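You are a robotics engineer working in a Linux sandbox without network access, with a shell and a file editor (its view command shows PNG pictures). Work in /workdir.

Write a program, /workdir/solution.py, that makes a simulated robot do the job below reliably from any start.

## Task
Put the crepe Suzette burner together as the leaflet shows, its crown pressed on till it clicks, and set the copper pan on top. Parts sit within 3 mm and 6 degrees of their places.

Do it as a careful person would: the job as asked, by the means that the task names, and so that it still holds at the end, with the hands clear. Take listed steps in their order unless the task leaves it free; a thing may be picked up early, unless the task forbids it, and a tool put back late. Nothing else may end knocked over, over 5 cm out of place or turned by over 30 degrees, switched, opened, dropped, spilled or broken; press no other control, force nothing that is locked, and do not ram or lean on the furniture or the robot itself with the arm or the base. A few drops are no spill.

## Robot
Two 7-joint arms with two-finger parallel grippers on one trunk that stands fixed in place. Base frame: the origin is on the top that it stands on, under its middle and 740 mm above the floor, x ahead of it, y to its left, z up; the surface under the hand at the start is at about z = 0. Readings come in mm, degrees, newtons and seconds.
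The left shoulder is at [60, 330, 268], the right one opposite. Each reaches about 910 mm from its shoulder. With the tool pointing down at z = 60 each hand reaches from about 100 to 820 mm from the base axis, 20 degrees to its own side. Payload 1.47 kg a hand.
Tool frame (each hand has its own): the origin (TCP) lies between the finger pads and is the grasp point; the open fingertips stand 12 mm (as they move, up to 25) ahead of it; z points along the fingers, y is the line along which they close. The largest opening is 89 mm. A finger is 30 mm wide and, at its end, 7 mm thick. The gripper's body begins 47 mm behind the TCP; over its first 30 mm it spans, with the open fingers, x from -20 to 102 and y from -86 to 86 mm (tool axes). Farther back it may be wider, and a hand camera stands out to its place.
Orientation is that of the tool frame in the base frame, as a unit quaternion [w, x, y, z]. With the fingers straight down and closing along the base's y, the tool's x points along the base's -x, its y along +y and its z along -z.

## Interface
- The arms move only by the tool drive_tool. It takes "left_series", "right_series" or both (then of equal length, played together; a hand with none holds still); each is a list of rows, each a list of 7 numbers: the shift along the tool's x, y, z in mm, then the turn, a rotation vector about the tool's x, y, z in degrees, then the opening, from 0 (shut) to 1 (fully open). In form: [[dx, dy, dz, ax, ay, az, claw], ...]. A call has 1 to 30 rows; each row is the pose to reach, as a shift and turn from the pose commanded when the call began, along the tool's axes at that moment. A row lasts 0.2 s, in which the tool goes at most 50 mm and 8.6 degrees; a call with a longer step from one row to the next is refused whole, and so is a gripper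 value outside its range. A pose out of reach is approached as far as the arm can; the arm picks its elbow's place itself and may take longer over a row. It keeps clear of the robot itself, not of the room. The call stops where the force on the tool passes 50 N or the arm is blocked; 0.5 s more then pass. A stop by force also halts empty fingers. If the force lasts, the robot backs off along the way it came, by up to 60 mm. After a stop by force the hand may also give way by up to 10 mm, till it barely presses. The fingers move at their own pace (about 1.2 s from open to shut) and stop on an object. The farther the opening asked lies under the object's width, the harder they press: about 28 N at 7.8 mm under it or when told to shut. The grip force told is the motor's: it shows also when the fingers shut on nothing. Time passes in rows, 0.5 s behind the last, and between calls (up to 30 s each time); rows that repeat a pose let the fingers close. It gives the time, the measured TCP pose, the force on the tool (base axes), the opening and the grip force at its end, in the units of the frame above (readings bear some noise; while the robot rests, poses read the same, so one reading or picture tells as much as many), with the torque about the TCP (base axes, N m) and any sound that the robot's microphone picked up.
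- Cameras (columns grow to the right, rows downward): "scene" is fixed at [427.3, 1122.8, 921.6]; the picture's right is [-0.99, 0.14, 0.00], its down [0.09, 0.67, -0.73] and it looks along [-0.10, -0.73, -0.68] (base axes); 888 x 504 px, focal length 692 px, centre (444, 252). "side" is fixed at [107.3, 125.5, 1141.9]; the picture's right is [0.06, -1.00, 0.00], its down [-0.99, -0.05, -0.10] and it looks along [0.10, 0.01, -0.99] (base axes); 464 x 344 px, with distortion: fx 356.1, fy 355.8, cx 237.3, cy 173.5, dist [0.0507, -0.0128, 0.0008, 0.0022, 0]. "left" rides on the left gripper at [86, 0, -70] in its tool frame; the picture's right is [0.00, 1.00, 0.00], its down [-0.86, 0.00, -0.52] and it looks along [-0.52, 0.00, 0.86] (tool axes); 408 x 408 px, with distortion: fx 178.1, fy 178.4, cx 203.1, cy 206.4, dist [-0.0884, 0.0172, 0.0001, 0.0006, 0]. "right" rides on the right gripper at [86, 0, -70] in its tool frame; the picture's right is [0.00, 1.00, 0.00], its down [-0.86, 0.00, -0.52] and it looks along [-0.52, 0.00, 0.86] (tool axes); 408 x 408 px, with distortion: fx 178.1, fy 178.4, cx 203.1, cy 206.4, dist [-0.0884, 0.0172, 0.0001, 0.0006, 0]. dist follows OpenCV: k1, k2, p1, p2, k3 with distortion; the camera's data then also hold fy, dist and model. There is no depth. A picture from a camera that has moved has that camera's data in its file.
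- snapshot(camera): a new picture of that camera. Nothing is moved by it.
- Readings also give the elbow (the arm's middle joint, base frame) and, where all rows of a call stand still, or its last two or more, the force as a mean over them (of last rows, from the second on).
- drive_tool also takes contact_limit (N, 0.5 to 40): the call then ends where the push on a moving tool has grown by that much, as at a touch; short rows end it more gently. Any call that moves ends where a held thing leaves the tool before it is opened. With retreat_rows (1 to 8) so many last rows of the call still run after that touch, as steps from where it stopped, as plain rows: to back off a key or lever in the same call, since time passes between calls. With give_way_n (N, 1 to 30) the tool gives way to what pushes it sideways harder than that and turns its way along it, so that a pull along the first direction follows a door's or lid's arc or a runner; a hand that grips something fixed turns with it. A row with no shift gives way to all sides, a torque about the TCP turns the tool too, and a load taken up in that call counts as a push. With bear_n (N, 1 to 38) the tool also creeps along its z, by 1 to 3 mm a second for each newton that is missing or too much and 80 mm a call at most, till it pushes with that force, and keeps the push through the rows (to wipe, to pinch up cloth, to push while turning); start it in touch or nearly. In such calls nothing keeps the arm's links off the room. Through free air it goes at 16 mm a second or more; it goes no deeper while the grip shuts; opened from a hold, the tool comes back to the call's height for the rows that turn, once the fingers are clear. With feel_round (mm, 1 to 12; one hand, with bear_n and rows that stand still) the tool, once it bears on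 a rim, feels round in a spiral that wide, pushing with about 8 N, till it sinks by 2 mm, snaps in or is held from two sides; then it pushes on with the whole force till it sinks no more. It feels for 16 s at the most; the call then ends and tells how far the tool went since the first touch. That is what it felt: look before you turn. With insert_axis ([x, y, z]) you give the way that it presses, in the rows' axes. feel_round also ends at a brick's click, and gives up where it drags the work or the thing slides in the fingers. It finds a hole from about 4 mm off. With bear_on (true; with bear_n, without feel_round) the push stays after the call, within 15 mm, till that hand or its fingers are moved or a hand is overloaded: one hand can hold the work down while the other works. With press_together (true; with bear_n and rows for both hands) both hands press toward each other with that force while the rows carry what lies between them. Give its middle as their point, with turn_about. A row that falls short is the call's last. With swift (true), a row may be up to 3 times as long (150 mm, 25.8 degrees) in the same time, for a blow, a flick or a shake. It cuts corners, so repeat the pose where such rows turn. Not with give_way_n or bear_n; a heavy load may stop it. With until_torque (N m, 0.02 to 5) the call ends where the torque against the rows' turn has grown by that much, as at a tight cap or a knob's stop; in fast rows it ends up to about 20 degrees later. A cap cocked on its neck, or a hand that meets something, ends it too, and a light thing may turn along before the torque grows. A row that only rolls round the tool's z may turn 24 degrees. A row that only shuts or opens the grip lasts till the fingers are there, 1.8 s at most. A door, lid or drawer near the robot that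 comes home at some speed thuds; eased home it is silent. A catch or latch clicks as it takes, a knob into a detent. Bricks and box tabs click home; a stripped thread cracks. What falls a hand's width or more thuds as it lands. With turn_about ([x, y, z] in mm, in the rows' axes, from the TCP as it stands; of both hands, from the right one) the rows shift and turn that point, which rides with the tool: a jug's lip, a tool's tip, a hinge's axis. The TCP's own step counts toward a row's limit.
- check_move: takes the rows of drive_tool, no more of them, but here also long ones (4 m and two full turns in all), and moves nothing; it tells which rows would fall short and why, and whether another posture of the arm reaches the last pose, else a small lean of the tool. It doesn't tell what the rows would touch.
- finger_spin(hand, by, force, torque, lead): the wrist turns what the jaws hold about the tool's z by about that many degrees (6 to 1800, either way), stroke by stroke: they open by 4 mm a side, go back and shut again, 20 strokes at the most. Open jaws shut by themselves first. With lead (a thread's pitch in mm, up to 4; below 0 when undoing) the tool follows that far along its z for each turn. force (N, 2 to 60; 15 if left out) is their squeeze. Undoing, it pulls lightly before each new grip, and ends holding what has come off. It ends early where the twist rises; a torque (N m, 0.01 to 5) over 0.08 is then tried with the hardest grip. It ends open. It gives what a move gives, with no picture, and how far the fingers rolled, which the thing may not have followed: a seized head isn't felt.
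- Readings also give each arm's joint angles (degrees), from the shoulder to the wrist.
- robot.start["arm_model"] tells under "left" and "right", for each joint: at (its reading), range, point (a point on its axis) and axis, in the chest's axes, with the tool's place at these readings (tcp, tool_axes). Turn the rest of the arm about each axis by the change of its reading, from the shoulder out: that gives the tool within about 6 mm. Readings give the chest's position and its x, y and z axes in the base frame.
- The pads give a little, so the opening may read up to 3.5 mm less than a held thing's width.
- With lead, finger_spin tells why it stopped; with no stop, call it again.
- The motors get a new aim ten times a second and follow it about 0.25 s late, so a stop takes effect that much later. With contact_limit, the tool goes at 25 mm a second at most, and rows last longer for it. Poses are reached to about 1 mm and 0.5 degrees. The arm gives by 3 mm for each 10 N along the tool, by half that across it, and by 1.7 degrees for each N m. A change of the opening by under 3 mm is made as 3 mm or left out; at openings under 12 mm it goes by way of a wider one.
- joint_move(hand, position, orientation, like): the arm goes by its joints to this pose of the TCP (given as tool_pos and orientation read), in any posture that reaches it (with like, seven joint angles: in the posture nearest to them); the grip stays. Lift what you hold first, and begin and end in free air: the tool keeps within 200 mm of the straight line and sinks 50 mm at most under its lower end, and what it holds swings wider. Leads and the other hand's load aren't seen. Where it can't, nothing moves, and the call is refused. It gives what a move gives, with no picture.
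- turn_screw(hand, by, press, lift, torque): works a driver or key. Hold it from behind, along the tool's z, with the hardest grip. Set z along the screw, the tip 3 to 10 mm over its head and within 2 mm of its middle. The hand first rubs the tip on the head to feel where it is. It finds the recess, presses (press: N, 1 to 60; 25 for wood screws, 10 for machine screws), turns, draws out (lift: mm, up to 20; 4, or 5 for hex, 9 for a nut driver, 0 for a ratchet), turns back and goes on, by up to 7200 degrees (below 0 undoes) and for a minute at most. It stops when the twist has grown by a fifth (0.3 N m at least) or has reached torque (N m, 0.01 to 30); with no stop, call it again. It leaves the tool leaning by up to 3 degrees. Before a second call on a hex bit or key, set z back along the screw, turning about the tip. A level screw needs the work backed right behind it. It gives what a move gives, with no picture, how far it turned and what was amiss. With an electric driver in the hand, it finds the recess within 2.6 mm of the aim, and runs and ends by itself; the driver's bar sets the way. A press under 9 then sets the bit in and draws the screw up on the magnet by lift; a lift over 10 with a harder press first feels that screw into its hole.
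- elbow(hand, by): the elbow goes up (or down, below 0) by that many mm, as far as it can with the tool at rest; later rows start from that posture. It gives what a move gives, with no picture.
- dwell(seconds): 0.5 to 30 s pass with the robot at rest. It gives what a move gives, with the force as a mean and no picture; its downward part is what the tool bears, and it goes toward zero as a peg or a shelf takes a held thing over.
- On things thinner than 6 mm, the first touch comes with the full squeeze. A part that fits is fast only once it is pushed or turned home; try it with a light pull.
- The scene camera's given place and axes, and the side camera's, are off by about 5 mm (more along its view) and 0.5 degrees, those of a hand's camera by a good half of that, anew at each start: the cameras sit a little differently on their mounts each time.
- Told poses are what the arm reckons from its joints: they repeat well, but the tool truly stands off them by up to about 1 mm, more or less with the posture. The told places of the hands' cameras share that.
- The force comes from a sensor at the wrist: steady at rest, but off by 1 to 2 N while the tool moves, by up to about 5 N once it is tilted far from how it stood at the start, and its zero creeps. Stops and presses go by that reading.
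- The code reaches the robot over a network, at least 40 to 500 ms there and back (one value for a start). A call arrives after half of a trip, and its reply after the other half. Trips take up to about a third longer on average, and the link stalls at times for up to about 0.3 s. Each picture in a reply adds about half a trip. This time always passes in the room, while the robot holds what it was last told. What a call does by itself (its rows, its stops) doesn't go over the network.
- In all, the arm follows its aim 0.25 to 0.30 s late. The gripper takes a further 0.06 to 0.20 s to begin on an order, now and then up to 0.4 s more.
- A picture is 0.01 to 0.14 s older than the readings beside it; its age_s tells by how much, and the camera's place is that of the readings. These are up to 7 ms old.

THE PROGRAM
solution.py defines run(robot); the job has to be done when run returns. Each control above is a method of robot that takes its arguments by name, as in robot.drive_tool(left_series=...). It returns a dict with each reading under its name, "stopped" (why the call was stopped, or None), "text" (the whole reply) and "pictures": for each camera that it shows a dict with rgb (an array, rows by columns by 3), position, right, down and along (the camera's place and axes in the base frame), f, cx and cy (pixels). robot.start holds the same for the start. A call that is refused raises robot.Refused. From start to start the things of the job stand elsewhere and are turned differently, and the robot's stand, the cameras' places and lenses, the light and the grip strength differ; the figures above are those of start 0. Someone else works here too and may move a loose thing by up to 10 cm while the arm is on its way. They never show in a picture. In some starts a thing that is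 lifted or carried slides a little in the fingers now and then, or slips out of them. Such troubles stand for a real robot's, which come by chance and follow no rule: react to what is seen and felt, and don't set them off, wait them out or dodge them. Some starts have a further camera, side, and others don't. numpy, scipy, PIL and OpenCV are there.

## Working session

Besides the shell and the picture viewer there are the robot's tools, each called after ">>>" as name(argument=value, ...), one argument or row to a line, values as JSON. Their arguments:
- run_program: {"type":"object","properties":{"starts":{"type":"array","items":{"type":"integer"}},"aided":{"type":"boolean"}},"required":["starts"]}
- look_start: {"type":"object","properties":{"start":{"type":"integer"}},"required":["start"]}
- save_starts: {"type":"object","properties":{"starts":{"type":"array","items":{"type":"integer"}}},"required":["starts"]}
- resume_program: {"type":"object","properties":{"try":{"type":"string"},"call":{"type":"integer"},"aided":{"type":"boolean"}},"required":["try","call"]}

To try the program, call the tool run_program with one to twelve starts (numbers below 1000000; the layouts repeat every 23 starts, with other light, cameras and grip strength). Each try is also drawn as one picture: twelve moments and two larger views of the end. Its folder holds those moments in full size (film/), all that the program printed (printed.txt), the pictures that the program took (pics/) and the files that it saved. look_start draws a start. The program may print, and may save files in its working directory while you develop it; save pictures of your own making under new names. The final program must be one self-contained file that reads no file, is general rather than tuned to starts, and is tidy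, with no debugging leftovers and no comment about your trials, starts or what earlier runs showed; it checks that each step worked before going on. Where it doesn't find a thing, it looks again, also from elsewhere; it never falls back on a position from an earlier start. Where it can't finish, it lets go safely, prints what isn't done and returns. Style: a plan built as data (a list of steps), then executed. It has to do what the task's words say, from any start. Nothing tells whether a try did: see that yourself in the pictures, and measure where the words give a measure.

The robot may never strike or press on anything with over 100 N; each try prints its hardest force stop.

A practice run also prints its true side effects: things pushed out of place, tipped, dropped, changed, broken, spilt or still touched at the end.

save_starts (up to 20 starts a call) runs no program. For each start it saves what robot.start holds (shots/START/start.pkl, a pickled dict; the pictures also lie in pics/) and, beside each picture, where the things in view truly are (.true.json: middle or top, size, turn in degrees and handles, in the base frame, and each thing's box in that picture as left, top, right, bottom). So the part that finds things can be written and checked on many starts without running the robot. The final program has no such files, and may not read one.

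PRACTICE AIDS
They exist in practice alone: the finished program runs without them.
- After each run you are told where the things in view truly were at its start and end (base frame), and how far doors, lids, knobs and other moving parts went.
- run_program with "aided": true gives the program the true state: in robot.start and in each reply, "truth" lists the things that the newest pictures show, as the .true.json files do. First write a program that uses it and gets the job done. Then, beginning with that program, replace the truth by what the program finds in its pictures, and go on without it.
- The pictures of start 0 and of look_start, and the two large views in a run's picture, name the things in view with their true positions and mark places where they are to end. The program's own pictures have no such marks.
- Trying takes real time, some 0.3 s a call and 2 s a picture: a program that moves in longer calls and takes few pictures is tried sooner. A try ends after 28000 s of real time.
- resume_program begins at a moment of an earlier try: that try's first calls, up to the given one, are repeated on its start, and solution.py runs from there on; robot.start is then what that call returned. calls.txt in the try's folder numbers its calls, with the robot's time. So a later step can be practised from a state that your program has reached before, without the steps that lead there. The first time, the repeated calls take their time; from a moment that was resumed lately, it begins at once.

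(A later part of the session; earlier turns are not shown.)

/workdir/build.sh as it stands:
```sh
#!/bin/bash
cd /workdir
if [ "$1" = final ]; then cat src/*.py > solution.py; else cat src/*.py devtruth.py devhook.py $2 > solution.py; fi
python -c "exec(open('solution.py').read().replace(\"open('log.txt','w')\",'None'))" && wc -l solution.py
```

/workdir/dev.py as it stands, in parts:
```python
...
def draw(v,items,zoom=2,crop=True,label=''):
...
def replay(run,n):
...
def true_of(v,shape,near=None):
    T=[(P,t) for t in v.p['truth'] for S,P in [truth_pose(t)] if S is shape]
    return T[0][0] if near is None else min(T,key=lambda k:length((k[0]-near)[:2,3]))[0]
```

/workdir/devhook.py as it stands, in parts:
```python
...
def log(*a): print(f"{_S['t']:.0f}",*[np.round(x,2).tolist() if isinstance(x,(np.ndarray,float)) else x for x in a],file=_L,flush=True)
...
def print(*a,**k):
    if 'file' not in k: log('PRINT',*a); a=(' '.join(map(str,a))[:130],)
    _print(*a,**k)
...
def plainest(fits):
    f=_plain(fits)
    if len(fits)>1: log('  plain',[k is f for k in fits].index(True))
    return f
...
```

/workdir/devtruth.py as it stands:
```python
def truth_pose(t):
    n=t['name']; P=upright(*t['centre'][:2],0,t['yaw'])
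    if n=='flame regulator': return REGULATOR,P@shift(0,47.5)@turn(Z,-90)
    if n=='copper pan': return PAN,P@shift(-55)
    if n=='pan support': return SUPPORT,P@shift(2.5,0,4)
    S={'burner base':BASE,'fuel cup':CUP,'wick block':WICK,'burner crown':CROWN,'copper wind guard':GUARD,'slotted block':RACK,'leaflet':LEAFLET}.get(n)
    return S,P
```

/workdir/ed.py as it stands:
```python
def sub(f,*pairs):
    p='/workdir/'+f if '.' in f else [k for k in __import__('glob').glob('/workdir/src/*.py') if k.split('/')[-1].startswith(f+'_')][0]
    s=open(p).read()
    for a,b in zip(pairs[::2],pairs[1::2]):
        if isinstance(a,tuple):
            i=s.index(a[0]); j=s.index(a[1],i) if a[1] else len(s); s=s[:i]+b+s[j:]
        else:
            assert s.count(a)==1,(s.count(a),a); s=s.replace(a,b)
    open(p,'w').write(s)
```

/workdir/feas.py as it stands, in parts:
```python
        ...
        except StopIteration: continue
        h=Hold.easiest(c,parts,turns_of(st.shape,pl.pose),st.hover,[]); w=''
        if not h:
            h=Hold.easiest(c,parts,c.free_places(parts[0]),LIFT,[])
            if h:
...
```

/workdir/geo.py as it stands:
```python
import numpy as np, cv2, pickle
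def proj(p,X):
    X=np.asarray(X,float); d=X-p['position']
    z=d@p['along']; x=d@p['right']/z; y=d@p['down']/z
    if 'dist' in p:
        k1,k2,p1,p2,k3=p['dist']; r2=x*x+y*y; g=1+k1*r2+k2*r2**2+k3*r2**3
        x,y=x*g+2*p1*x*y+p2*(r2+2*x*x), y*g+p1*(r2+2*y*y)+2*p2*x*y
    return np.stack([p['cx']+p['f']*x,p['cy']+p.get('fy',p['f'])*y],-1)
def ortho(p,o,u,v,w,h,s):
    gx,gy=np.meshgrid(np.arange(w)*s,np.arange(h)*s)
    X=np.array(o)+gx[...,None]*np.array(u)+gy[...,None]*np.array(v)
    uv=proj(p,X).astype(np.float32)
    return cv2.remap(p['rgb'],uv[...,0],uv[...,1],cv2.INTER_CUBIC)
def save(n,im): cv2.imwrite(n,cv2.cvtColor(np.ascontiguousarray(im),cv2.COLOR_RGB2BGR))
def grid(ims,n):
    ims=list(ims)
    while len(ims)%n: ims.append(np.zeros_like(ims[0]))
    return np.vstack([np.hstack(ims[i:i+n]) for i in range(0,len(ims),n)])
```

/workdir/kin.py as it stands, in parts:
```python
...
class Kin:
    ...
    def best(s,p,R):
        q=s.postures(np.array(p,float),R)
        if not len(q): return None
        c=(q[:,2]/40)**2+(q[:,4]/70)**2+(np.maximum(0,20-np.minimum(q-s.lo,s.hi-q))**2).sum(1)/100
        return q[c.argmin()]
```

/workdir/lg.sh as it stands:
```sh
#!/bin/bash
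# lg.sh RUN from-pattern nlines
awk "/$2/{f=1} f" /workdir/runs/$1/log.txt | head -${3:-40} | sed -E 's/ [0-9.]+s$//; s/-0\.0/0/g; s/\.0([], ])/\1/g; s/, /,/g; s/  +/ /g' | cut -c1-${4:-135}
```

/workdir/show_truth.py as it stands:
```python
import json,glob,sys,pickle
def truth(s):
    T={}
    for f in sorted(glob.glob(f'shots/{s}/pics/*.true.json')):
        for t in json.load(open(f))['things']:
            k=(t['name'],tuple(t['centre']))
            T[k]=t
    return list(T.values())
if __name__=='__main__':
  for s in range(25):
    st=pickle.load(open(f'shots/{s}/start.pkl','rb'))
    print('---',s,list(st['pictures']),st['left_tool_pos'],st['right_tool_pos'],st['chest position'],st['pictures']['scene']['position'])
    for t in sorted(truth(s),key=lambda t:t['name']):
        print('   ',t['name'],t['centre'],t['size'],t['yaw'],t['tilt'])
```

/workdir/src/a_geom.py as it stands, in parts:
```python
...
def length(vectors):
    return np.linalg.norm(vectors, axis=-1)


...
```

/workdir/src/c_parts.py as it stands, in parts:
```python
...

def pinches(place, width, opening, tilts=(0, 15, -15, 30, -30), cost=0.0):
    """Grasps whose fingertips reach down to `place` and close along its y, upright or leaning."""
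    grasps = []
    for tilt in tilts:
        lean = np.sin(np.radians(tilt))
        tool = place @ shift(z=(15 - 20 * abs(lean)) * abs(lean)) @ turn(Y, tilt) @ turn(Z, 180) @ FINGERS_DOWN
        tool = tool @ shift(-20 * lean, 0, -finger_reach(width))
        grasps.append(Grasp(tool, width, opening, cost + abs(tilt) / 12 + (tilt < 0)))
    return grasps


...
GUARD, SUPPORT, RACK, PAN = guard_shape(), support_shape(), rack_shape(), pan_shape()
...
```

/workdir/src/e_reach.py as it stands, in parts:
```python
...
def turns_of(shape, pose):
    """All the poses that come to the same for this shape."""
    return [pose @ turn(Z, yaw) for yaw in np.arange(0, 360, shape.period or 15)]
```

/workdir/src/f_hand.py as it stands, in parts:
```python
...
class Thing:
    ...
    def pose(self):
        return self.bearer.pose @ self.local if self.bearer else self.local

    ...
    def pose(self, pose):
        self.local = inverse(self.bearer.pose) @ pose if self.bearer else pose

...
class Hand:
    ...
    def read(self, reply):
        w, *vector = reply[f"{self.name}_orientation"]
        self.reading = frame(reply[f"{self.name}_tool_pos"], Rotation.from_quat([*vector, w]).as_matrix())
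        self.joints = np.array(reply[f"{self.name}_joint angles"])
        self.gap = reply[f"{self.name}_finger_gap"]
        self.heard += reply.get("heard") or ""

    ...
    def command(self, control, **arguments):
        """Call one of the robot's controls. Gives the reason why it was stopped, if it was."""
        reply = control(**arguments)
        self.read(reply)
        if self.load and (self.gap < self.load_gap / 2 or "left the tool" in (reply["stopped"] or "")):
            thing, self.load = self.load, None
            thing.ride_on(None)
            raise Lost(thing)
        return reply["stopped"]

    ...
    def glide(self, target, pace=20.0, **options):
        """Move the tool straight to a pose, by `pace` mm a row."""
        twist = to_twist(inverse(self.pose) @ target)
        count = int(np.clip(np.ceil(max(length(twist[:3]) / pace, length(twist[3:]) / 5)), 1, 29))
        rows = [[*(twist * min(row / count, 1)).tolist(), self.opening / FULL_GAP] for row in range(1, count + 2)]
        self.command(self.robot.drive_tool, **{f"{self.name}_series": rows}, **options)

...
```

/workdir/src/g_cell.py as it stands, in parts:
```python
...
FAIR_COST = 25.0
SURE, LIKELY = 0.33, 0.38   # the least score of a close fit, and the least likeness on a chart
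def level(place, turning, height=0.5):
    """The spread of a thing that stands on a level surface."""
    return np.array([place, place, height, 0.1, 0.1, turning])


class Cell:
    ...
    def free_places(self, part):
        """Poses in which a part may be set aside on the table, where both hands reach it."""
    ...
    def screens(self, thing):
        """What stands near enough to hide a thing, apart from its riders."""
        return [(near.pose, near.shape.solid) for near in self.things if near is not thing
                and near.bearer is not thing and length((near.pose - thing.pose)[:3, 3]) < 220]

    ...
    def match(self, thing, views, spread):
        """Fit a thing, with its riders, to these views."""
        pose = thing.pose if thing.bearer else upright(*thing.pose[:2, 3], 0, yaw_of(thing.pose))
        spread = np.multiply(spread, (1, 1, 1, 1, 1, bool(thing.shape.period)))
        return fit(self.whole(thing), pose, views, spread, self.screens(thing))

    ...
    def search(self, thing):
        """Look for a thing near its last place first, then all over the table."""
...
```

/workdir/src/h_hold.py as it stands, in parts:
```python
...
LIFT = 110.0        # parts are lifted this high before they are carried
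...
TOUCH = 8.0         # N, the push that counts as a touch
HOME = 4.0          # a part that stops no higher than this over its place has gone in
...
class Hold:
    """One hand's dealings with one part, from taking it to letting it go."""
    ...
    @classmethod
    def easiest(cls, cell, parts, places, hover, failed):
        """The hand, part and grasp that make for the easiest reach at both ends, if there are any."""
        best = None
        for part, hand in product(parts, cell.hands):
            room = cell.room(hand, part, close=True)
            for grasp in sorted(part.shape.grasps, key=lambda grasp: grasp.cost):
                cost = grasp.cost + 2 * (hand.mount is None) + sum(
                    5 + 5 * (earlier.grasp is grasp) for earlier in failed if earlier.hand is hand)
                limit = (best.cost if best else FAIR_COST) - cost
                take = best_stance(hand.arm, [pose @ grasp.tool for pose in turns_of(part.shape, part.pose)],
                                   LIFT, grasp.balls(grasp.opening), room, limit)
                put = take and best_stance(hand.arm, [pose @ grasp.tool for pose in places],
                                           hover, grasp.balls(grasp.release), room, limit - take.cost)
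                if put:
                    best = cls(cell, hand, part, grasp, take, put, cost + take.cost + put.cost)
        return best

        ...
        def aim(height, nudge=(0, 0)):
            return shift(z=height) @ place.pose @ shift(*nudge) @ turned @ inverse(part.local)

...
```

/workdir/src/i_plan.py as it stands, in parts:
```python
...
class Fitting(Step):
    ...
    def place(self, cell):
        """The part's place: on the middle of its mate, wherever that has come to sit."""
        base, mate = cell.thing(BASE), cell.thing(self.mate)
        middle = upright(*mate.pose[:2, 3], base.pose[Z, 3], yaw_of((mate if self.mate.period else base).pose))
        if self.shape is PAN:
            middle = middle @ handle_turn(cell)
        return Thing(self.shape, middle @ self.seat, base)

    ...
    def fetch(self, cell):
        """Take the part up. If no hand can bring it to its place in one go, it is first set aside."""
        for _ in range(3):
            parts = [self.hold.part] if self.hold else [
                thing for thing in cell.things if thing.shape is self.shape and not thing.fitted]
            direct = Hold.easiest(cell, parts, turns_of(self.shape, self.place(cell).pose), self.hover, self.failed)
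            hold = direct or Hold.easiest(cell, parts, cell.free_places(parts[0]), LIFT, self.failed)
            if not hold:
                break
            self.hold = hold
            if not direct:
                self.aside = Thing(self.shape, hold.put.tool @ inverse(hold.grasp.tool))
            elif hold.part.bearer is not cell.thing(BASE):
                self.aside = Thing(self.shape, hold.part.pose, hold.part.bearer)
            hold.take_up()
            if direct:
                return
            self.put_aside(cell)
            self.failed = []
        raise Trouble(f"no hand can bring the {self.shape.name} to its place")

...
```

```bash
cd /workdir && python - <<'E'
from ed import sub
sub('c','tilts=(0, 15, -15, 30, -30), cost','tilts=(0, 15, -15, 30, -30, 45, -45), cost')
sub('e','[:60:2]','[:120:3]')
sub('h','def easiest(cls, cell, parts, places, hover, failed):','def easiest(cls, cell, parts, places, hover, failed, most):',
'(best.cost if best else FAIR_COST)','(best.cost if best else most)')
sub('i',('            direct = Hold.easiest','            if not hold:'),'''            direct = Hold.easiest(cell, parts, turns_of(self.shape, self.place(cell).pose), self.hover, self.failed, FAIR_COST)
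            hold = direct or Hold.easiest(cell, parts, cell.free_places(parts[0]), LIFT, self.failed, 3 * FAIR_COST)
''')
sub('feas.py',"st.hover,[]); w=''","st.hover,[],25); w=''","LIFT,[])","LIFT,[],75)","st.hover,[])\n","st.hover,[],25)\n")
E
(python feas.py 0 > o0.txt 2>&1 &  python feas.py 1 > o1.txt 2>&1; wait); cat o0.txt o1.txt | sort -n | grep -E "X|>|[lr][0-9]{2}|^6 "; ./build.sh dev
cat > rs.py <<'E'
import sys,re,glob
# rs.py RUNPREFIX : one-line-per-event summary
for d in sorted(glob.glob(f'runs/{sys.argv[1]}*'),key=lambda d:int(d.split('start')[1])):
    L=open(d+'/log.txt').read().split('\n'); o=[]; tries=0; step=''
    for i,l in enumerate(L):
        if '=====' in l: tries=0; step=l.split('===== ')[1]
        if 'STOP stopped in row' in l: tries+=1
        if 'left the tool' in l or 'thud' in l: o.append('SLIP@'+l.split()[0]+l[l.index('['):l.index(']')+1].replace(' ',''))
        if 'REFUSED' in l: o.append('R')
        if 'Traceback' in l: o.append('CRASH '+L[-3][-100:])
        if ' DONE ' in l:
            e=re.search(r'err\[(\S+) (\S+) z(\S+)/(\S+) y(\S+) t',l); w=l.split()[2][:3]
            o.append(f"{w}{tries if tries!=1 else ''}"+(f"!{e[1]},{e[2]}" if e and max(abs(float(e[1])),abs(float(e[2])))>1.8 else '')+('*' if 'snap' in l else ''))
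    print(d[5:],*o)
E
python rs.py 018
```

```text
6 cup r1 blo r1 cro r4 reg r2 gua r0 sup r2 sup l16 sup l18>r1 pan l3 5s
1864 solution.py
018_start0 cup blo cro reg gua sup!-1.5,2.9 sup sup pan
018_start1 cup2 R R R
018_start3 cup blo!-1.9,0.7 cro* reg0 SLIP@288[424.1,28.0,280.6]
018_start14 cup2 blo2 cro* reg gua sup sup14 sup pan
```

```bash
cd /workdir && ./lg.sh 018_start14 '===== set pan support 2' 230 150 | grep -v "plain" | awk '/fit support/{l=$0; next} /held z/{print l" |"$0; next} {print}' | sed -E 's/fit support //; s/STOP.*/STOP/; s/ +/ /g' | head -62
```

```text
375 ===== set pan support 2 in its notch
375 --- choice left cost 4.41 grasp 3 tilt 30.0
377 drive l [128.8,53.2,213.5] F [0,0,0] gap 22.8 
381 joint l [285,404.1,166.6] F [0,0,0] gap 22.8 q [-38,-33,-4,158,25,72,48] dq 1.29 
381 fit block v[93] s0.72 e669 d[0.3,0.1,-0.3,0,0,0.4] err[-0.2 -0.3 z-0.3/0 y0.1 t0.1/0]
385 drive l [285.9,402.8,101.5] F [-1,0,0] gap 22.8 
388 drive l [285.9,402.1,55.8] F [0,0,0] gap 22.8 
390 drive l [285.8,402,55.6] F [-1,0,0] gap 7.6 
390 v[95] s0.61 e46 d[2.2,-0.1,-0.2,0.2,-1,0.4] err[-0.2 -2.9 z3.0/4 y-0.3 t1.2/0] |390 held z 3.49 off [-1.2,-0.2,-0.2,-0.4,-0.1,0]
393 drive l [285.7,402.3,165.9] F [0,0,-1] gap 7.6 
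393 v[96] s0.74 e80 d[1.8,-0.2,-1.7,0,-0.2,-0.1] err[-0.4 -4.2 z111.7/114 y-0.4 t0.5/0] |393 held z 111.96 off [-1.6,-0.4,1.7,-0.3,-0.4,0.1]
395 joint l [241.5,264.9,197.2] F [0,0,-1] gap 7.6 q [10,-39,6,154,5,84,4] dq 0.28 
397 joint l [196.8,122.3,183.1] F [0,0,-1] gap 7.6 q [56,-25,17,148,-14,77,-40] dq 0.82 
397 v[97] s0.77 e77 d[-0.1,0,0.2,-0.1,-0.1,0.1] err[0.8 3.7 z129.8/131 y0.3 t0.2/0] |397 held z 129.67 off [-1.6,-0.4,1.7,-0.3,-0.4,0.1]
397 fit base v[97] s0.56 e835 d[1,0.2,-0.3,0,0,0.1] err[-1.6 1 z-0.3/0 y-0.2 t0.0/0]
399 drive l [196.6,123.6,160.6] F [0,0,-1] gap 7.6 
399 v[98] s0.69 e75 d[0.1,0,-0.1,0.1,0,-0.1] err[1.1 4.1 z106.9/109 y0.1 t0.2/1] |399 held z 107.05 off [-1.6,-0.4,1.7,-0.3,-0.4,0.1]
399 fit base v[98] s0.57 e852 d[-0.2,0.2,-0.1,0.1,0.1,-0.7] err[-1.8 0.7 z-0.1/0 y-0.9 t0.2/0]
402 drive l [197.5,123,137.3] F [0,0,1] gap 7.6 STOP
402 v[99] s0.63 e56 d[0.6,0.3,1.2,0.2,-1.5,0] err[1.5 3.8 z85.2/86 y-0.3 t1.2/1] |402 held z 84.03 off [-1.7,-0.4,1.7,-0.3,-0.4,0.1]
404 drive l [196.5,122.8,141.5] F [0,0,-1] gap 7.6 
405 drive l [196.7,122.8,137.6] F [0,0,0] gap 7.6 STOP
405 v[100] s0.49 e50 d[-0.6,0.4,1.1,0.2,-1,0.1] err[0.2 3.7 z85.1/86 y-0.2 t0.6/1] |405 held z 83.94 off [-1.7,-0.4,1.6,-0.3,-0.4,0.1]
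407 drive l [198.3,123.3,141.2] F [-1,0,-1] gap 7.6 
409 drive l [199,124.8,133.7] F [0,2,0] gap 7.6 STOP
409 v[101] s0.60 e54 d[-0.2,0.2,1.2,0,-1.1,0.2] err[1.1 4.3 z81.5/82 y-0.2 t1.5/0] |409 held z 80.28 off [-1.7,-0.4,1.6,-0.3,-0.4,0.1]
410 drive l [197.3,122.7,138.2] F [0,0,-1] gap 7.6 
411 drive l [197.4,122.6,137.3] F [0,0,0] gap 7.6 STOP
411 v[102] s0.46 e44 d[-0.1,0,1,0,-1,-0.2] err[1.2 3.2 z85.1/85 y-0.6 t0.2/1] |411 held z 85.12 off [-2.3,-0.4,0.6,-0.6,-1.1,0.3]
413 drive l [196.9,121.3,140.8] F [0,-1,-1] gap 7.6 
414 drive l [196.8,121.6,137.4] F [0,0,0] gap 7.6 STOP
414 v[103] s0.58 e55 d[-1.2,-0.1,0.1,-0.2,-0.4,0] err[0.5 2.6 z85.6/85 y-0.2 t0.2/2] |414 held z 85.46 off [-2.4,-0.4,0.5,-0.6,-1.1,0.3]
416 drive l [195.9,123.4,140.9] F [0,-1,-1] gap 7.6 
417 drive l [196.3,124.1,137.4] F [0,0,0] gap 7.6 STOP
417 v[104] s0.61 e46 d[-1.3,0.2,0.1,0.3,-0.1,-0.1] err[0.8 3.4 z85.2/85 y-0.5 t0.3/1] |417 held z 85.17 off [-1.2,-0.5,-0.2,-0.8,-1.2,0.5]
419 drive l [200.1,123.7,140.8] F [-2,1,-1] gap 7.6 
420 drive l [200.1,123.4,137.2] F [-1,0,0] gap 7.6 STOP
420 v[105] s0.60 e55 d[0.3,-0.2,-0.1,-0.4,-0.2,0.1] err[0.6 3 z85.5/85 y-0.4 t0.1/2] |420 held z 85.5 off [-1.2,-0.5,-0.3,-0.8,-1.2,0.5]
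422 drive l [199,126.5,141.4] F [0,0,-1] gap 7.6 
423 drive l [199.1,126.4,134.5] F [0,0,-1] gap 7.6 STOP
423 v[106] s0.52 e50 d[-0.6,0.1,-0.1,0.2,0.4,-0.1] err[0 2.9 z82.7/82 y-0.5 t1.1/2] |423 held z 82.8 off [-1.2,-0.5,-0.2,-0.8,-1.2,0.5]
425 drive l [196.8,121.4,139.5] F [0,0,-1] gap 7.6 
426 drive l [197,121.4,137.4] F [0,0,1] gap 7.6 STOP
426 v[107] s0.56 e54 d[0.2,-0.1,0.1,-0.2,-0.1,0] err[0.7 2.4 z85.6/85 y-0.4 t0.3/2] |426 held z 85.56 off [-1.4,-0.4,-0.2,-0.6,-1.3,0.3]
428 drive l [197.1,122,182.5] F [0,0,-1] gap 7.6 
430 joint l [245.1,265.8,197.7] F [0,-1,-1] gap 7.6 q [11,-40,6,154,4,83,6] dq 0.21 
432 joint l [285.1,406,165.5] F [-1,0,-1] gap 7.6 q [-34,-33,-8,159,22,70,52] dq 0.7 
432 v[108] s0.73 e75 d[-0.6,-0.2,-0.5,-0.3,0.8,-0.1] err[-0.9 -3.3 z112.5/113 y0.2 t0.7/1] |432 held z 112.54 off [-1.2,-0.2,0.5,-0.2,-0.5,0.1]
432 fit block v[108] s0.78 e571 d[0.1,-0.7,-0.2,0,0,-0.2] err[-0.8 -0.6 z-0.2/0 y-0.1 t0.1/0]
437 drive l [285.2,403.5,81.5] F [0,0,-1] gap 7.6 
437 v[109] s0.61 e73 d[-0.1,0.1,0.4,0.1,-0.4,0] err[-0.3 -2.2 z29.2/30 y-0.1 t0.0/1] |437 held z 29.21 off [-1.1,-0.3,-0.1,-0.4,-0.8,0.2]
437 fit block v[109] s0.75 e540 d[0.1,0.5,0,0,0,0] err[-0.3 -0.6 z0/0 y-0.1 t0.1/0]
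439 drive l [286,404,66.3] F [0,0,-1] gap 7.6 STOP
439 v[110] s0.67 e74 d[1.3,-0.3,0.9,-0.3,-0.1,0.2] err[-0.7 -4.2 z14.8/14 y0.1 t0.2/2] |439 held z 14.23 off [-2.3,-0.3,0.6,-0.2,0.2,-0.1]
441 drive l [286.7,405.4,71.4] F [0,0,-1] gap 7.6 
442 drive l [286.8,405.3,66.7] F [0,0,0] gap 7.6 STOP
442 v[111] s0.64 e72 d[0.7,0.1,0.8,0,-0.9,0] err[0 -4.7 z15.0/15 y-0.3 t0.9/1] |442 held z 14.36 off [-2.3,-0.3,0.6,-0.2,0.3,-0.1]
444 drive l [284.7,405.1,70.3] F [-1,0,-1] gap 7.6 
445 drive l [285,405.3,67.4] F [0,0,1] gap 7.6 STOP
445 v[112] s0.66 e79 d[-2.2,0.3,0.6,0.3,0.6,-0.1] err[-0.6 -1.7 z15.6/16 y0.1 t0.7/1] |445 held z 15.04 off [-2.3,-0.3,0.5,-0.2,0.3,0]
447 drive l [286.2,403.2,71.8] F [0,0,-1] gap 7.6 
449 drive l [286.1,403.8,55.5] F [-1,0,0] gap 7.6 STOP
```

```bash
cd /workdir && grep -n "fit support" runs/018_start14/log.txt | head -12 | cut -c1-140;  grep "v\[9[34]" runs/018_start14/log.txt | cut -c1-140; python - <<'E'
from dev import *
ims=[]
for n in (94,96,98,100):
    c,v=replay('018_start14',n); ts=[t for t in c.things if t.shape is SUPPORT]; h=c.hands[0]
    t=min(ts,key=lambda t:length((t.pose-h.pose)[:3,3])); T=true_of(v,SUPPORT,t.pose); T[2,3]=t.pose[2,3]
    for P in (t.pose,T):
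        im=draw(v,[(SUPPORT,P,c.screens(t))],6,crop=False,label=str(n)); ims.append(np.ascontiguousarray(im[6*110:6*270,6*170:6*236]))
save('v/a.png',np.hstack(ims)[::2,::2] if 0 else cv2.resize(np.hstack(ims),None,fx=.6,fy=.6,interpolation=cv2.INTER_AREA))
E
```

```text
395:342   fit support v[81, 82, 83] s0.64 e368 d[-1.7, 0.1, -0.5, -0.0, -0.0, 0.2] err[-0.8 0.2 z3.4/4.0 y0.1 t0.1/0] 0.1s
396:342   fit support v[81, 82, 83] s0.48 e367 d[2.2, -0.3, -0.3, 0.0, 0.0, -0.6] err[-1.7 5.7 z3.7/4.0 y179.3 t0.1/0] 0.1s
397:342   fit support v[81, 82, 83] s0.55 e354 d[-1.7, 0.1, -0.4, -0.0, -0.0, 0.1] err[-0.6 0.7 z3.5/4.0 y-0.0 t0.1/0] 0.1s
398:342   fit support v[81, 82, 83] s0.40 e349 d[1.8, -0.2, -0.1, 0.0, 0.0, 0.0] err[-1.5 5.8 z3.8/4.0 y179.9 t0.1/0] 0.1s
399:342   fit support v[81, 82, 83] s0.61 e325 d[-1.5, -0.1, -0.1, -0.0, -0.0, -0.2] err[-0.6 0.0 z3.7/4.0 y-0.3 t0.1/0] 0.1s
400:342   fit support v[81, 82, 83] s0.42 e335 d[1.5, -0.0, 0.3, -0.0, 0.0, -0.3] err[-1.5 5.0 z4.1/4.0 y179.6 t0.0/0] 0.1s
407:351   fit support v[85] s0.69 e124 d[-0.4, 0.2, -0.3, 0.1, 0.0, -0.2] err[-0.4 0.2 z3.6/4.0 y-0.6 t0.1/0] 0.3s
408:351   fit support v[84, 85] s0.75 e235 d[-0.1, 0.1, -0.5, 0.0, -0.0, 0.1] err[-0.3 0.3 z3.1/4.0 y-0.5 t0.1/0] 0.1s
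411:356   fit support v[86] s0.58 e60 d[-0.1, -0.0, -0.1, -0.0, -0.2, -0.3] err[-1.0 0.5 z3.2/4.0 y-0.8 t0.3/0] 0.2s
412:356   fit support v[86] s0.57 e60 d[-0.2, -0.0, -0.2, -0.1, -0.1, -0.4] err[-1.1 0.6 z3.0/4.0 y-0.9 t0.3/0] 0.0s
413:356   fit support v[86] s0.57 e58 d[-0.3, 0.6, -0.3, 0.2, -0.1, 0.4] err[-0.4 0.8 z3.0/4.0 y-0.1 t0.4/0] 0.0s
417:359   fit support v[87] s0.32 e72 d[0.0, 0.0, -0.0, -0.0, 0.0, 0.0] err[-0.4 -0.3 z113.0/114.0 y-0.8 t0.3/0] 0.3s
381   fit block v[93] s0.72 e669 d[0.3, 0.1, -0.3, 0.0, -0.0, 0.4] err[-0.2 -0.3 z-0.3/0.0 y0.1 t0.1/0] 0.1s
385   fit support v[94] s0.63 e99 d[0.5, -0.2, -0.0, 0.1, -0.0, -0.8] err[-0.5 -0.2 z3.3/4.0 y-0.6 t0.1/0] 0.1s
385   fit support v[93, 94] s0.63 e200 d[0.1, 0.0, -0.3, 0.0, -0.0, 0.0] err[-0.4 -0.3 z3.0/4.0 y-0.6 t0.1/0] 0.0s
```

View /workdir/v/a.png

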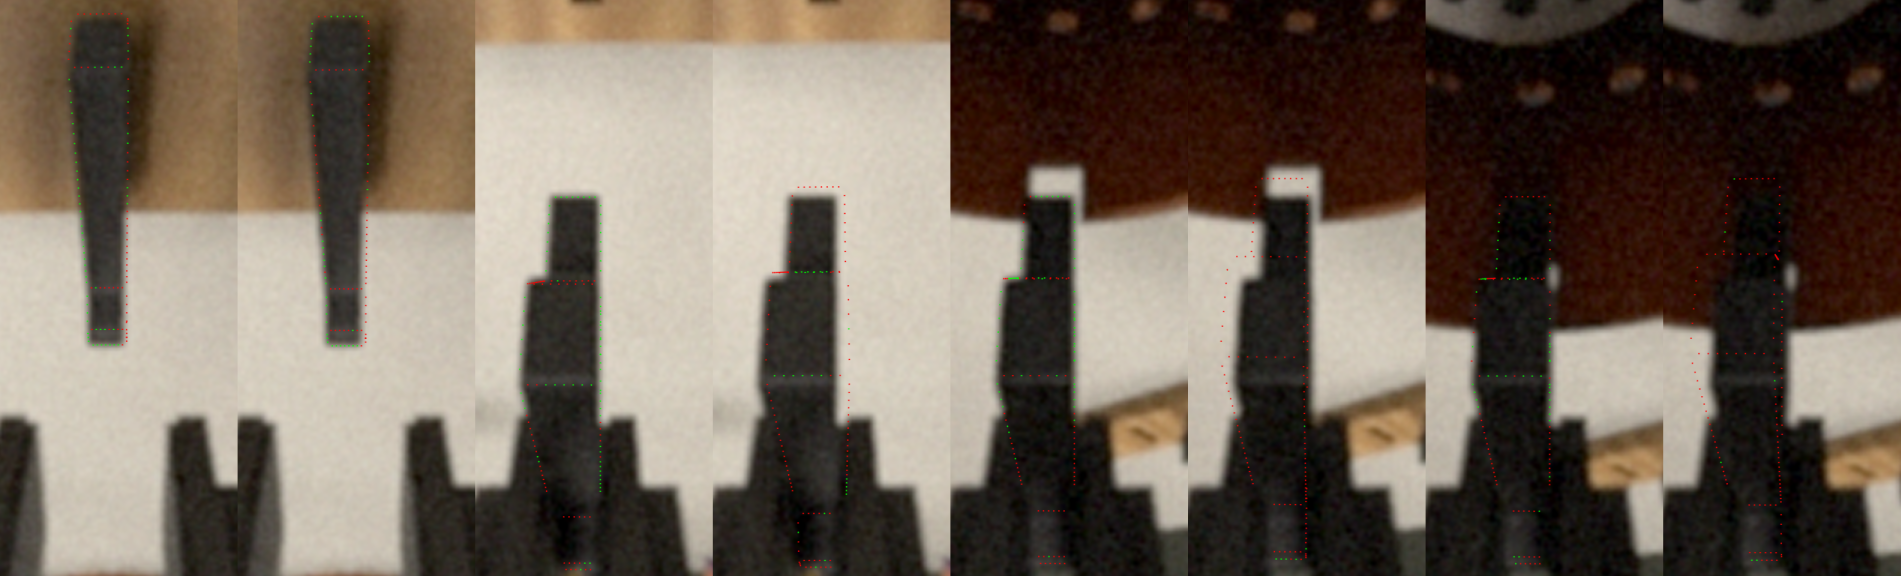

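```bash
cd /workdir && python - <<'E'
from ed import sub
sub('h','''IN_FINGERS = np.array([1.5, 0.3, 1.5, 0.7, 2, 0.7])   # the spread of a held part, in the tool's axes
NUDGES = [(0, 0), (0, 0.9), (0, -0.9), (1.4, 0), (-1.4, 0), (0, 1.8), (0, -1.8), (2.8, 0), (-2.8, 0)]
''','''# Spreads of a held part along the tool's axes: as it was, slid a little, slid far.
IN_FINGERS = [np.array([slid, 0.3, slid, 0.5, 1.3 * slid, 0.5]) for slid in (0.03, 1.5, 4.5)]
NUDGES = [(0, 0.9), (0, -0.9), (1.5, 0), (-1.5, 0), (3, 0), (-3, 0), (0, 1.8), (0, -1.8), (4.5, 0), (-4.5, 0)]
''',
'''        self.look(IN_FINGERS * (0.5, 1, 0.2, 0.3, 0.3, 1))
''','''        self.look()
''',
'def look(self, plain=IN_FINGERS * 0.05):','def look(self):',
'for spread in (plain, IN_FINGERS, IN_FINGERS * (3, 1, 3, 1, 3, 1))])','for spread in IN_FINGERS])',
('        lowest, middle, nudges = np.inf','    def let_go'),'''        lowest, middle, nudges = np.inf, np.zeros(2), []
        nudge = middle
        while True:
            hand.glide(aim(-6, nudge), pace=3, contact_limit=TOUCH)
            self.look()
            height = part.pose[Z, 3] - place.pose[Z, 3]
            if height < lowest - 3:
                lowest, middle, nudges = height, nudge, list(NUDGES)
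            if height < HOME or not nudges:
                return height < HOME
            nudge = middle + nudges.pop(0)
            hand.glide(aim(height + 4, nudge), pace=3)

''')
sub('d','found.score > best - 0.07)','found.score > best - 0.06 - 7 / (found.extent + 20))')
E
./lg.sh 018_start14 '===== set the fuel' 110 150 | grep -v "plain" | awk '/held z/{print l" |"$0; l=""; next} /fit (cup|block)/{if(l!="" && l!~/zzz/) ; l=$0; if(!h) print; next} /gap (49|50|13)/{h=1} /gap (61|62|25|26)/{h=0} {print}' | sed -E 's/STOP.*/STOP/; s/ +/ /g' | grep -v joint | sed -n 9,62p
```

```text
74 drive l [177.4,81.4,135.2] F [0,0,0] gap 70 
78 fit cup v[18] s0.78 e203 d[0.6,0.2,0,0,0.1,0] err[-0.4 0.8 z0.0/0 y0 t0.1/0]
78 fit block v[18] s0.64 e618 d[1.8,-5.4,-0.1,0,0,-0.5] err[0.1 -0.3 z-0.1/0 y0 t0.0/0]
82 drive l [184.7,534.7,82.7] F [0,0,0] gap 70 
82 fit cup v[19] s0.64 e213 d[-0.9,0.3,-0.2,0,0,0] err[-1.1 0.2 z-0.2/0 y0 t0.0/0]
82 fit cup v[18,19] s0.61 e415 d[0.5,-0.2,0,0,0,0] err[-0.7 0.5 z0.0/0 y0 t0.0/0]
85 drive l [183.8,534,37] F [0,0,0] gap 70 
87 drive l [183.8,534,37] F [0,0,1] gap 49.2 
87 fit cup v[20] s0.59 e166 d[-1.7,0.2,-0.5,0,0.1,0] err[-1.9 -0.4 z-0.3/0 y0 t0.2/0] |87 held z 0.15 off [0.1,-0.3,-0.7,-0.1,0.8,0]
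90 drive l [184.1,533.6,147.5] F [0,0,0] gap 49.2 
90 fit cup v[21] s0.61 e168 d[-2.5,0.1,-0.9,-0.2,0.6,1.2] err[-2.2 -1.8 z109.5/110 y0 t0.3/0] |90 held z 109.5 off [-1.7,-0.4,0.8,-0.3,0.2,-0.1]
95 fit cup v[22] s0.65 e164 d[0.6,0,0.6,0.2,0.5,-0.1] err[-2.9 1.4 z104.2/104 y0 t0.7/0] |95 held z 103.57 off [-1.6,-0.4,0.8,-0.3,0.1,-0.1]
95 fit base v[22] s0.72 e854 d[0.3,0.7,-0.6,0,0.1,0] err[-2.2 0.6 z-0.6/0 y-0.6 t0.1/0]
99 drive l [167,56.3,77.3] F [0,0,0] gap 49.2 
99 fit cup v[23] s0.65 e162 d[0.5,-0.1,0.1,0,-0.4,-0.5] err[-3 2 z39.4/40 y0 t0.7/1] |99 held z 39.3 off [-1.6,-0.4,0.8,-0.3,0.1,-0.1]
99 fit base v[23] s0.65 e529 d[0.1,-0.8,0.1,0,0,0.6] err[-1.4 0.8 z0.1/0 y0 t0.0/0]
101 drive l [166.1,56.2,65.9] F [-1,0,0] gap 49.2 STOP
101 fit cup v[24] s0.61 e136 d[2.8,-0.2,0.9,-0.1,-1.1,-0.4] err[-1 0.7 z28.9/28 y0 t1.4/1] |101 held z 28.54 off [-0.4,-0.3,-0.1,-0.4,1,-0.1]
103 drive l [166.3,56,69.8] F [0,0,-1] gap 49.2 
104 drive l [165.1,55.8,61.4] F [-1,0,1] gap 49.2 STOP
104 fit cup v[25] s0.63 e131 d[1.3,0,0.4,0,-0.8,-0.5] err[-0.9 0.8 z24.2/24 y0 t0.8/0] |104 held z 23.86 off [-0.5,-0.3,-0.2,-0.4,1,-0.1]
106 drive l [165.2,55.8,61.3] F [0,0,0] gap 62.4 
108 drive l [165.3,56.2,106.3] F [0,0,0] gap 62.4 
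110 drive l [165.4,55.6,176.8] F [0,0,0] gap 62.4 
110 fit base v[26,27] s0.71 e1916 d[-0.3,0.1,-0.3,0,-0.1,-0.1] err[-1.5 0.5 z-0.3/0 y-0.1 t0.1/0]
110 fit cup v[26,27] s0.74 e384 d[-0.4,0.1,0.2,0,0,0] err[-1.6 1.1 z24.0/24 y0 t0.1/0]
110 fit cup v[26,27] s0.72 e383 d[-0.3,0.4,0.2,0.5,-0.1,0] err[-1.9 1.1 z23.9/24 y0 t0.6/0]
110 DONE cup [-0.4,0.1,0.2,0,0,0] err[-1.6 1.1 z24.0/24 y0 t0.1/0] 
110 ===== put the wick block in the cup
110 --- choice left cost 1.92 grasp 0 tilt 0.0
112 drive l [165.2,55.6,176.6] F [0,0,0] gap 34.4 
115 fit block v[28] s0.64 e107 d[-4.3,1.3,0.1,0,0,0] err[-0.2 0.9 z0.1/0 y0 t0.0/0]
115 fit block v[28] s0.66 e184 d[0.1,-4.2,-0.1,0,0,-0.2] err[0.9 1.6 z-0.1/0 y0.3 t0.0/0]
115 fit crown v[28] s0.84 e106 d[-1.6,-1.4,-0.3,0,0,0] err[-1.1 0.1 z-0.3/0 y0 t0.0/0]
115 fit regulator v[28] s0.38 e169 d[-1.3,-1.4,-0.1,-0.1,-0.1,1.5] err[-1.5 1.4 z-0.1/0 y0.9 t0.1/0]
120 drive l [441.8,299.2,105.7] F [0,0,0] gap 34.4 
120 fit block v[29] s0.65 e134 d[-0.3,0.2,-0.3,0,0,0] err[-0.5 1.2 z-0.3/0 y0 t0.0/0]
120 fit block v[28,29] s0.64 e241 d[0.2,-0.1,-0.1,0,0,0] err[-0.3 1.1 z-0.1/0 y0 t0.0/0]
123 drive l [440,298.3,59.5] F [0,0,0] gap 34.4 
125 drive l [439.9,298.3,59.3] F [0,0,0] gap 13.6 
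125 fit block v[30] s0.59 e77 d[-2,0.2,-1.4,0.2,0.4,0.5] err[-1.9 0.1 z-1.2/0 y0 t0.4/0] |125 held z -0.94 off [-0.1,-0.3,0.7,-0.2,-0.3,-0.4]
128 drive l [439.8,298.3,169.8] F [0,0,0] gap 13.6 
128 fit block v[31] s0.85 e74 d[-0.4,0.1,0.1,0,0.6,0.2] err[-2.4 0.4 z109.8/111 y0 t1.2/0] |128 held z 109.77 off [-0.2,-0.3,0.7,-0.2,-0.4,-0.4]
131 fit block v[32] s0.73 e80 d[1.3,0.2,2.4,0.2,0.7,0] err[-0.7 0.4 z100.3/99 y0 t0.9/0] |131 held z 98.72 off [0.4,-0.3,-0.2,0.1,-0.3,-0.4]
131 fit base v[32] s0.73 e816 d[0.1,-0.7,-0.4,0,0,-0.1] err[-0.9 0.6 z-0.4/0 y-0.2 t0.0/0]
134 drive l [164.5,57.5,125.4] F [0,0,0] gap 13.6 
134 fit block v[33] s0.75 e79 d[-0.3,-0.2,-1.2,-0.3,-0.8,0.3] err[-1.7 1.6 z64.7/66 y0 t1.1/1] |134 held z 65.91 off [0.4,-0.3,-0.1,0.1,-0.3,-0.4]
134 fit base v[33] s0.76 e822 d[0,0.5,-0.1,0,-0.1,-0.2] err[-1.4 0.6 z-0.1/0 y-0.5 t0.1/0]
```

```bash
cd /workdir && grep -B7 "does not sit right" runs/018_start14/log.txt | cut -c1-150; grep -B9 "regulator is not where" runs/018_start0/log.txt | cut -c1-150; ./lg.sh 018_start0 '===== press' 12; for s in 0 14; do ./lg.sh 018_start$s '===== set the pan' 70 | grep "fit pan\|held\|DONE\|STOP" | awk '/held z/{print l" |"$0; l=""; next} /fit pan/{l=$0; if(n++<3) print; next} {print l; print}' | cut -c1-150; done
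```

```text
140 drive l [165.0, 56.9, 87.5] F [0.0, -0.0, -0.0] gap 25.6  
142 drive l [165.4, 56.8, 132.4] F [-0.0, 0.0, -0.0] gap 25.6  
143 drive l [164.9, 56.8, 192.5] F [0.0, 0.0, 0.0] gap 25.6  
143   fit base v[35, 36] s0.71 e1914 d[0.1, -0.2, -0.4, 0.1, -0.0, 0.3] err[-1.2 0.7 z-0.4/0.0 y-0.2 t0.1/0] 0.8s
143   fit block v[35, 36] s0.56 e138 d[-0.3, -0.8, 0.1, 0.0, -0.0, 0.0] err[-0.4 1.0 z27.7/28.0 y0.0 t0.0/0] 0.0s
143   fit block v[35, 36] s0.76 e155 d[0.6, 0.6, 8.5, 5.2, -5.1, -0.0] err[-1.9 1.9 z36.1/28.0 y0.0 t7.3/0] 0.1s
143   plain 1
143 PRINT put the wick block in the cup: the wick block does not sit right
178 drive l [194.6, 187.4, 93.0] F [-0.0, 0.0, 0.0] gap 27.4  
178 ===== lay the regulator on the crown
178 --- choice left cost 1.18 grasp 0 tilt 0.0
180 drive l [194.3, 187.7, 159.5] F [-0.0, 0.0, 1.0] gap 27.4  
181 drive l [194.4, 187.7, 159.4] F [0.0, 0.0, 0.0] gap 35.9  
183 joint l [432.7, 117.1, 137.0] F [0.0, 1.0, 0.0] gap 35.9 q [34, 0, -5, 134, 0, 47, 102] dq 2.65  
183   fit regulator v[46] s0.78 e369 d[5.8, -0.9, 0.3, 0.1, 0.1, -0.1] err[-0.5 -0.0 z0.3/0.0 y-0.3 t0.1/0] 0.1s
187 drive l [427.7, 112.1, 73.6] F [-0.0, 0.0, 0.0] gap 35.9  
187   fit regulator v[47] s0.12 e366 d[3.2, 1.7, -0.1, -0.0, 0.0, 1.5] err[17.0 -47.1 z-0.1/0.0 y9.2 t0.0/0] 0.3s
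187 PRINT lay the regulator on the crown: the flame regulator is not where it was
166 ===== press the crown on till it clicks
168 drive l [196.4,186.5,175.6] F [0,0,0] gap 25.9 
170 joint l [193.6,187.9,159.2] F [0,0,0] gap 25.9 q [86,-72,-37,169,-35,81,27] dq 3.96 
170 fit base v[45] s0.69 e874 d[0.4,0,-0.3,0,0,0.1] err[-0.5 0.5 z-0.3/0 y-0.4 t0.0/0]
174 drive l [194.2,188.1,94.6] F [0,0,0] gap 25.9 
177 drive l [194.7,187.7,89.6] F [0,0,1] gap 22.9 STOP stopped in row 13 (left hand): the force on the tool changed HEARD snap
178 drive l [194.6,187.4,93] F [0,0,0] gap 27.4 
178 ===== lay the regulator on the crown
178 --- choice left cost 1.18 grasp 0 tilt 0.0
180 drive l [194.3,187.7,159.5] F [0,0,1] gap 27.4 
181 drive l [194.4,187.7,159.4] F [0,0,0] gap 35.9 
183 joint l [432.7,117.1,137] F [0,1,0] gap 35.9 q [34,0,-5,134,0,47,102] dq 2.65 
401 fit pan v[102] s0.67 e466 d[-1.1,0.8,-0.4,0,-0.1,0.2] err[-1 -0.6 z-0.4/0 y0 t0.1/0]
405 fit pan v[103] s0.59 e390 d[-0.5,0.2,-0.6,0,0,-0.2] err[-1.4 -0.3 z-0.6/0 y-0.2 t0.0/0]
405 fit pan v[102,103] s0.62 e857 d[0.2,-0.2,-0.6,0,0,0.1] err[-1.3 -0.6 z-0.6/0 y-0.1 t0.0/0]
409 fit pan v[104] s0.63 e373 d[-1.3,-0.3,0.2,-0.9,1,-0.8] err[-3.8 -2.1 z0.1/-2 y-0.8 t1.3/1] |409 held z 0.17 off [-0.1,-1.5,1.2,-1.5,-0.5,0.3]
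412 fit pan v[105] s0.68 e375 d[0.8,0.7,0.6,0,-0.4,0.7] err[-2.9 -0.8 z109.7/107 y0 t1.3/1] |412 held z 109.17 off [-0.1,-1.5,1.2,-1.5,-0.4,0.3]
420 fit pan v[106] s0.67 e374 d[0.7,1.3,0.8,0.3,-0.4,1] err[-1.4 -0.7 z177.2/176 y0.4 t0.7/1] |420 held z 177.22 off [-1.6,-1.6,-0.7,-1.1,0.4,-0.3]
424 fit pan v[107] s0.64 e371 d[0.3,0,0,0.1,0.1,-0.1] err[-1.4 -0.2 z126.5/126 y0.2 t0.0/0] |424 held z 126.45 off [-1.6,-1.6,-0.7,-1.1,0.4,-0.3]

427 drive l [218.3,274.2,140.3] F [0,0,-3] gap 5.2 STOP stopped in row 8 (left hand): the force on the tool changed 
427 fit pan v[108] s0.68 e373 d[-0.1,0.2,0.5,-0.1,0.7,-0.7] err[-1.3 -1 z112.5/109 y0.5 t1.1/1] |427 held z 112.31 off [-0.2,-1.8,-0.4,-1.5,-0.5,-0.1]
437 fit pan v[109,110] s0.82 e897 d[0.2,0.1,0.1,-0.3,0.4,0] err[-0.1 -0.1 z111.1/112 y0.5 t0.7/0]
437 DONE pan [0.2,0,0,0,0.2,0] err[-0.2 -0.3 z111.0/112 y0.6 t0.3/0] 
543 fit pan v[133] s0.61 e509 d[-0.7,1.1,-0.6,0.1,0,-0.8] err[0.5 0.7 z-0.6/0 y-1.2 t0.1/0]
548 fit pan v[134] s0.58 e412 d[0.6,-0.7,-0.6,0,0,-0.2] err[-0.3 0.1 z-0.6/0 y-1.4 t0.1/0]
548 fit pan v[133,134] s0.58 e919 d[-0.4,0.7,-0.9,0,0.1,0.2] err[0.5 0.5 z-0.9/0 y-1.1 t0.1/0]
553 fit pan v[135] s0.59 e376 d[-1.2,-1,0.9,-0.3,0.2,1.3] err[-1.4 -0.2 z-0.2/0 y-0.8 t0.3/0] |553 held z -1.11 off [0.8,1.4,0.1,0.9,-0.7,-1.2]
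556 fit pan v[136] s0.65 e387 d[-0.7,0.9,-0.8,-0.1,0.2,0.4] err[1.5 0.5 z107.9/108 y-0.6 t0.8/0] |556 held z 107.94 off [0.3,1.4,0.7,0.7,-0.9,-1.3]
564 fit pan v[137] s0.77 e386 d[-1.2,-0.7,0.5,-0.1,0.8,0.7] err[-1.5 0.5 z177.0/173 y-1.2 t1.1/1] |564 held z 176.8 off [0.8,1.3,-0.4,0.4,-1.9,-1.3]
568 fit pan v[138] s0.75 e387 d[-0.1,0.6,-0.3,0.1,0,0.1] err[-4 0.7 z127.8/126 y-1.6 t1.1/1] |568 held z 128.11 off [0.9,1.3,-0.4,0.4,-1.9,-1.4]
570 fit pan v[139] s0.74 e388 d[-0.3,0.7,-0.3,0.2,0,0.3] err[-3 0.7 z126.4/126 y-0.8 t0.2/1] |570 held z 126.74 off [0.8,1.3,-0.4,0.3,-1.9,-1.4]

574 drive l [249,23.4,138.7] F [-1,0,0] gap 4.8 STOP stopped in row 8 (left hand): the force on the tool changed 
574 fit pan v[140] s0.71 e380 d[-0.3,-1.5,2.2,0.9,0.4,0.8] err[-1.3 0.9 z113.2/110 y-0.3 t1.4/1] |574 held z 112.57 off [2.3,1.5,-0.7,1.3,-3,-1.4]
586 fit pan v[141,142] s0.75 e1011 d[0.3,0,0.1,0,0.4,-0.1] err[-1.4 0.9 z111.3/112 y-1 t0.4/0]
586 DONE pan [-0.1,-0.1,0,0.1,0,0] err[-1.3 0.6 z111.2/112 y-0.8 t0.2/0] 
```

```bash
cd /workdir && python - <<'E'
from ed import sub
sub('i','''        found = plainest([cell.match(part, views, spread) for spread in (level(1, 1), (3, 3, 4, 4, 4, 4))])
''','''        found = cell.match(part, views, level(1, 1))
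        if found.score < SURE:
            found = cell.match(part, views, (3, 3, 4, 4, 4, 4))
''')
E
./build.sh dev
```

```text
1866 solution.py
```

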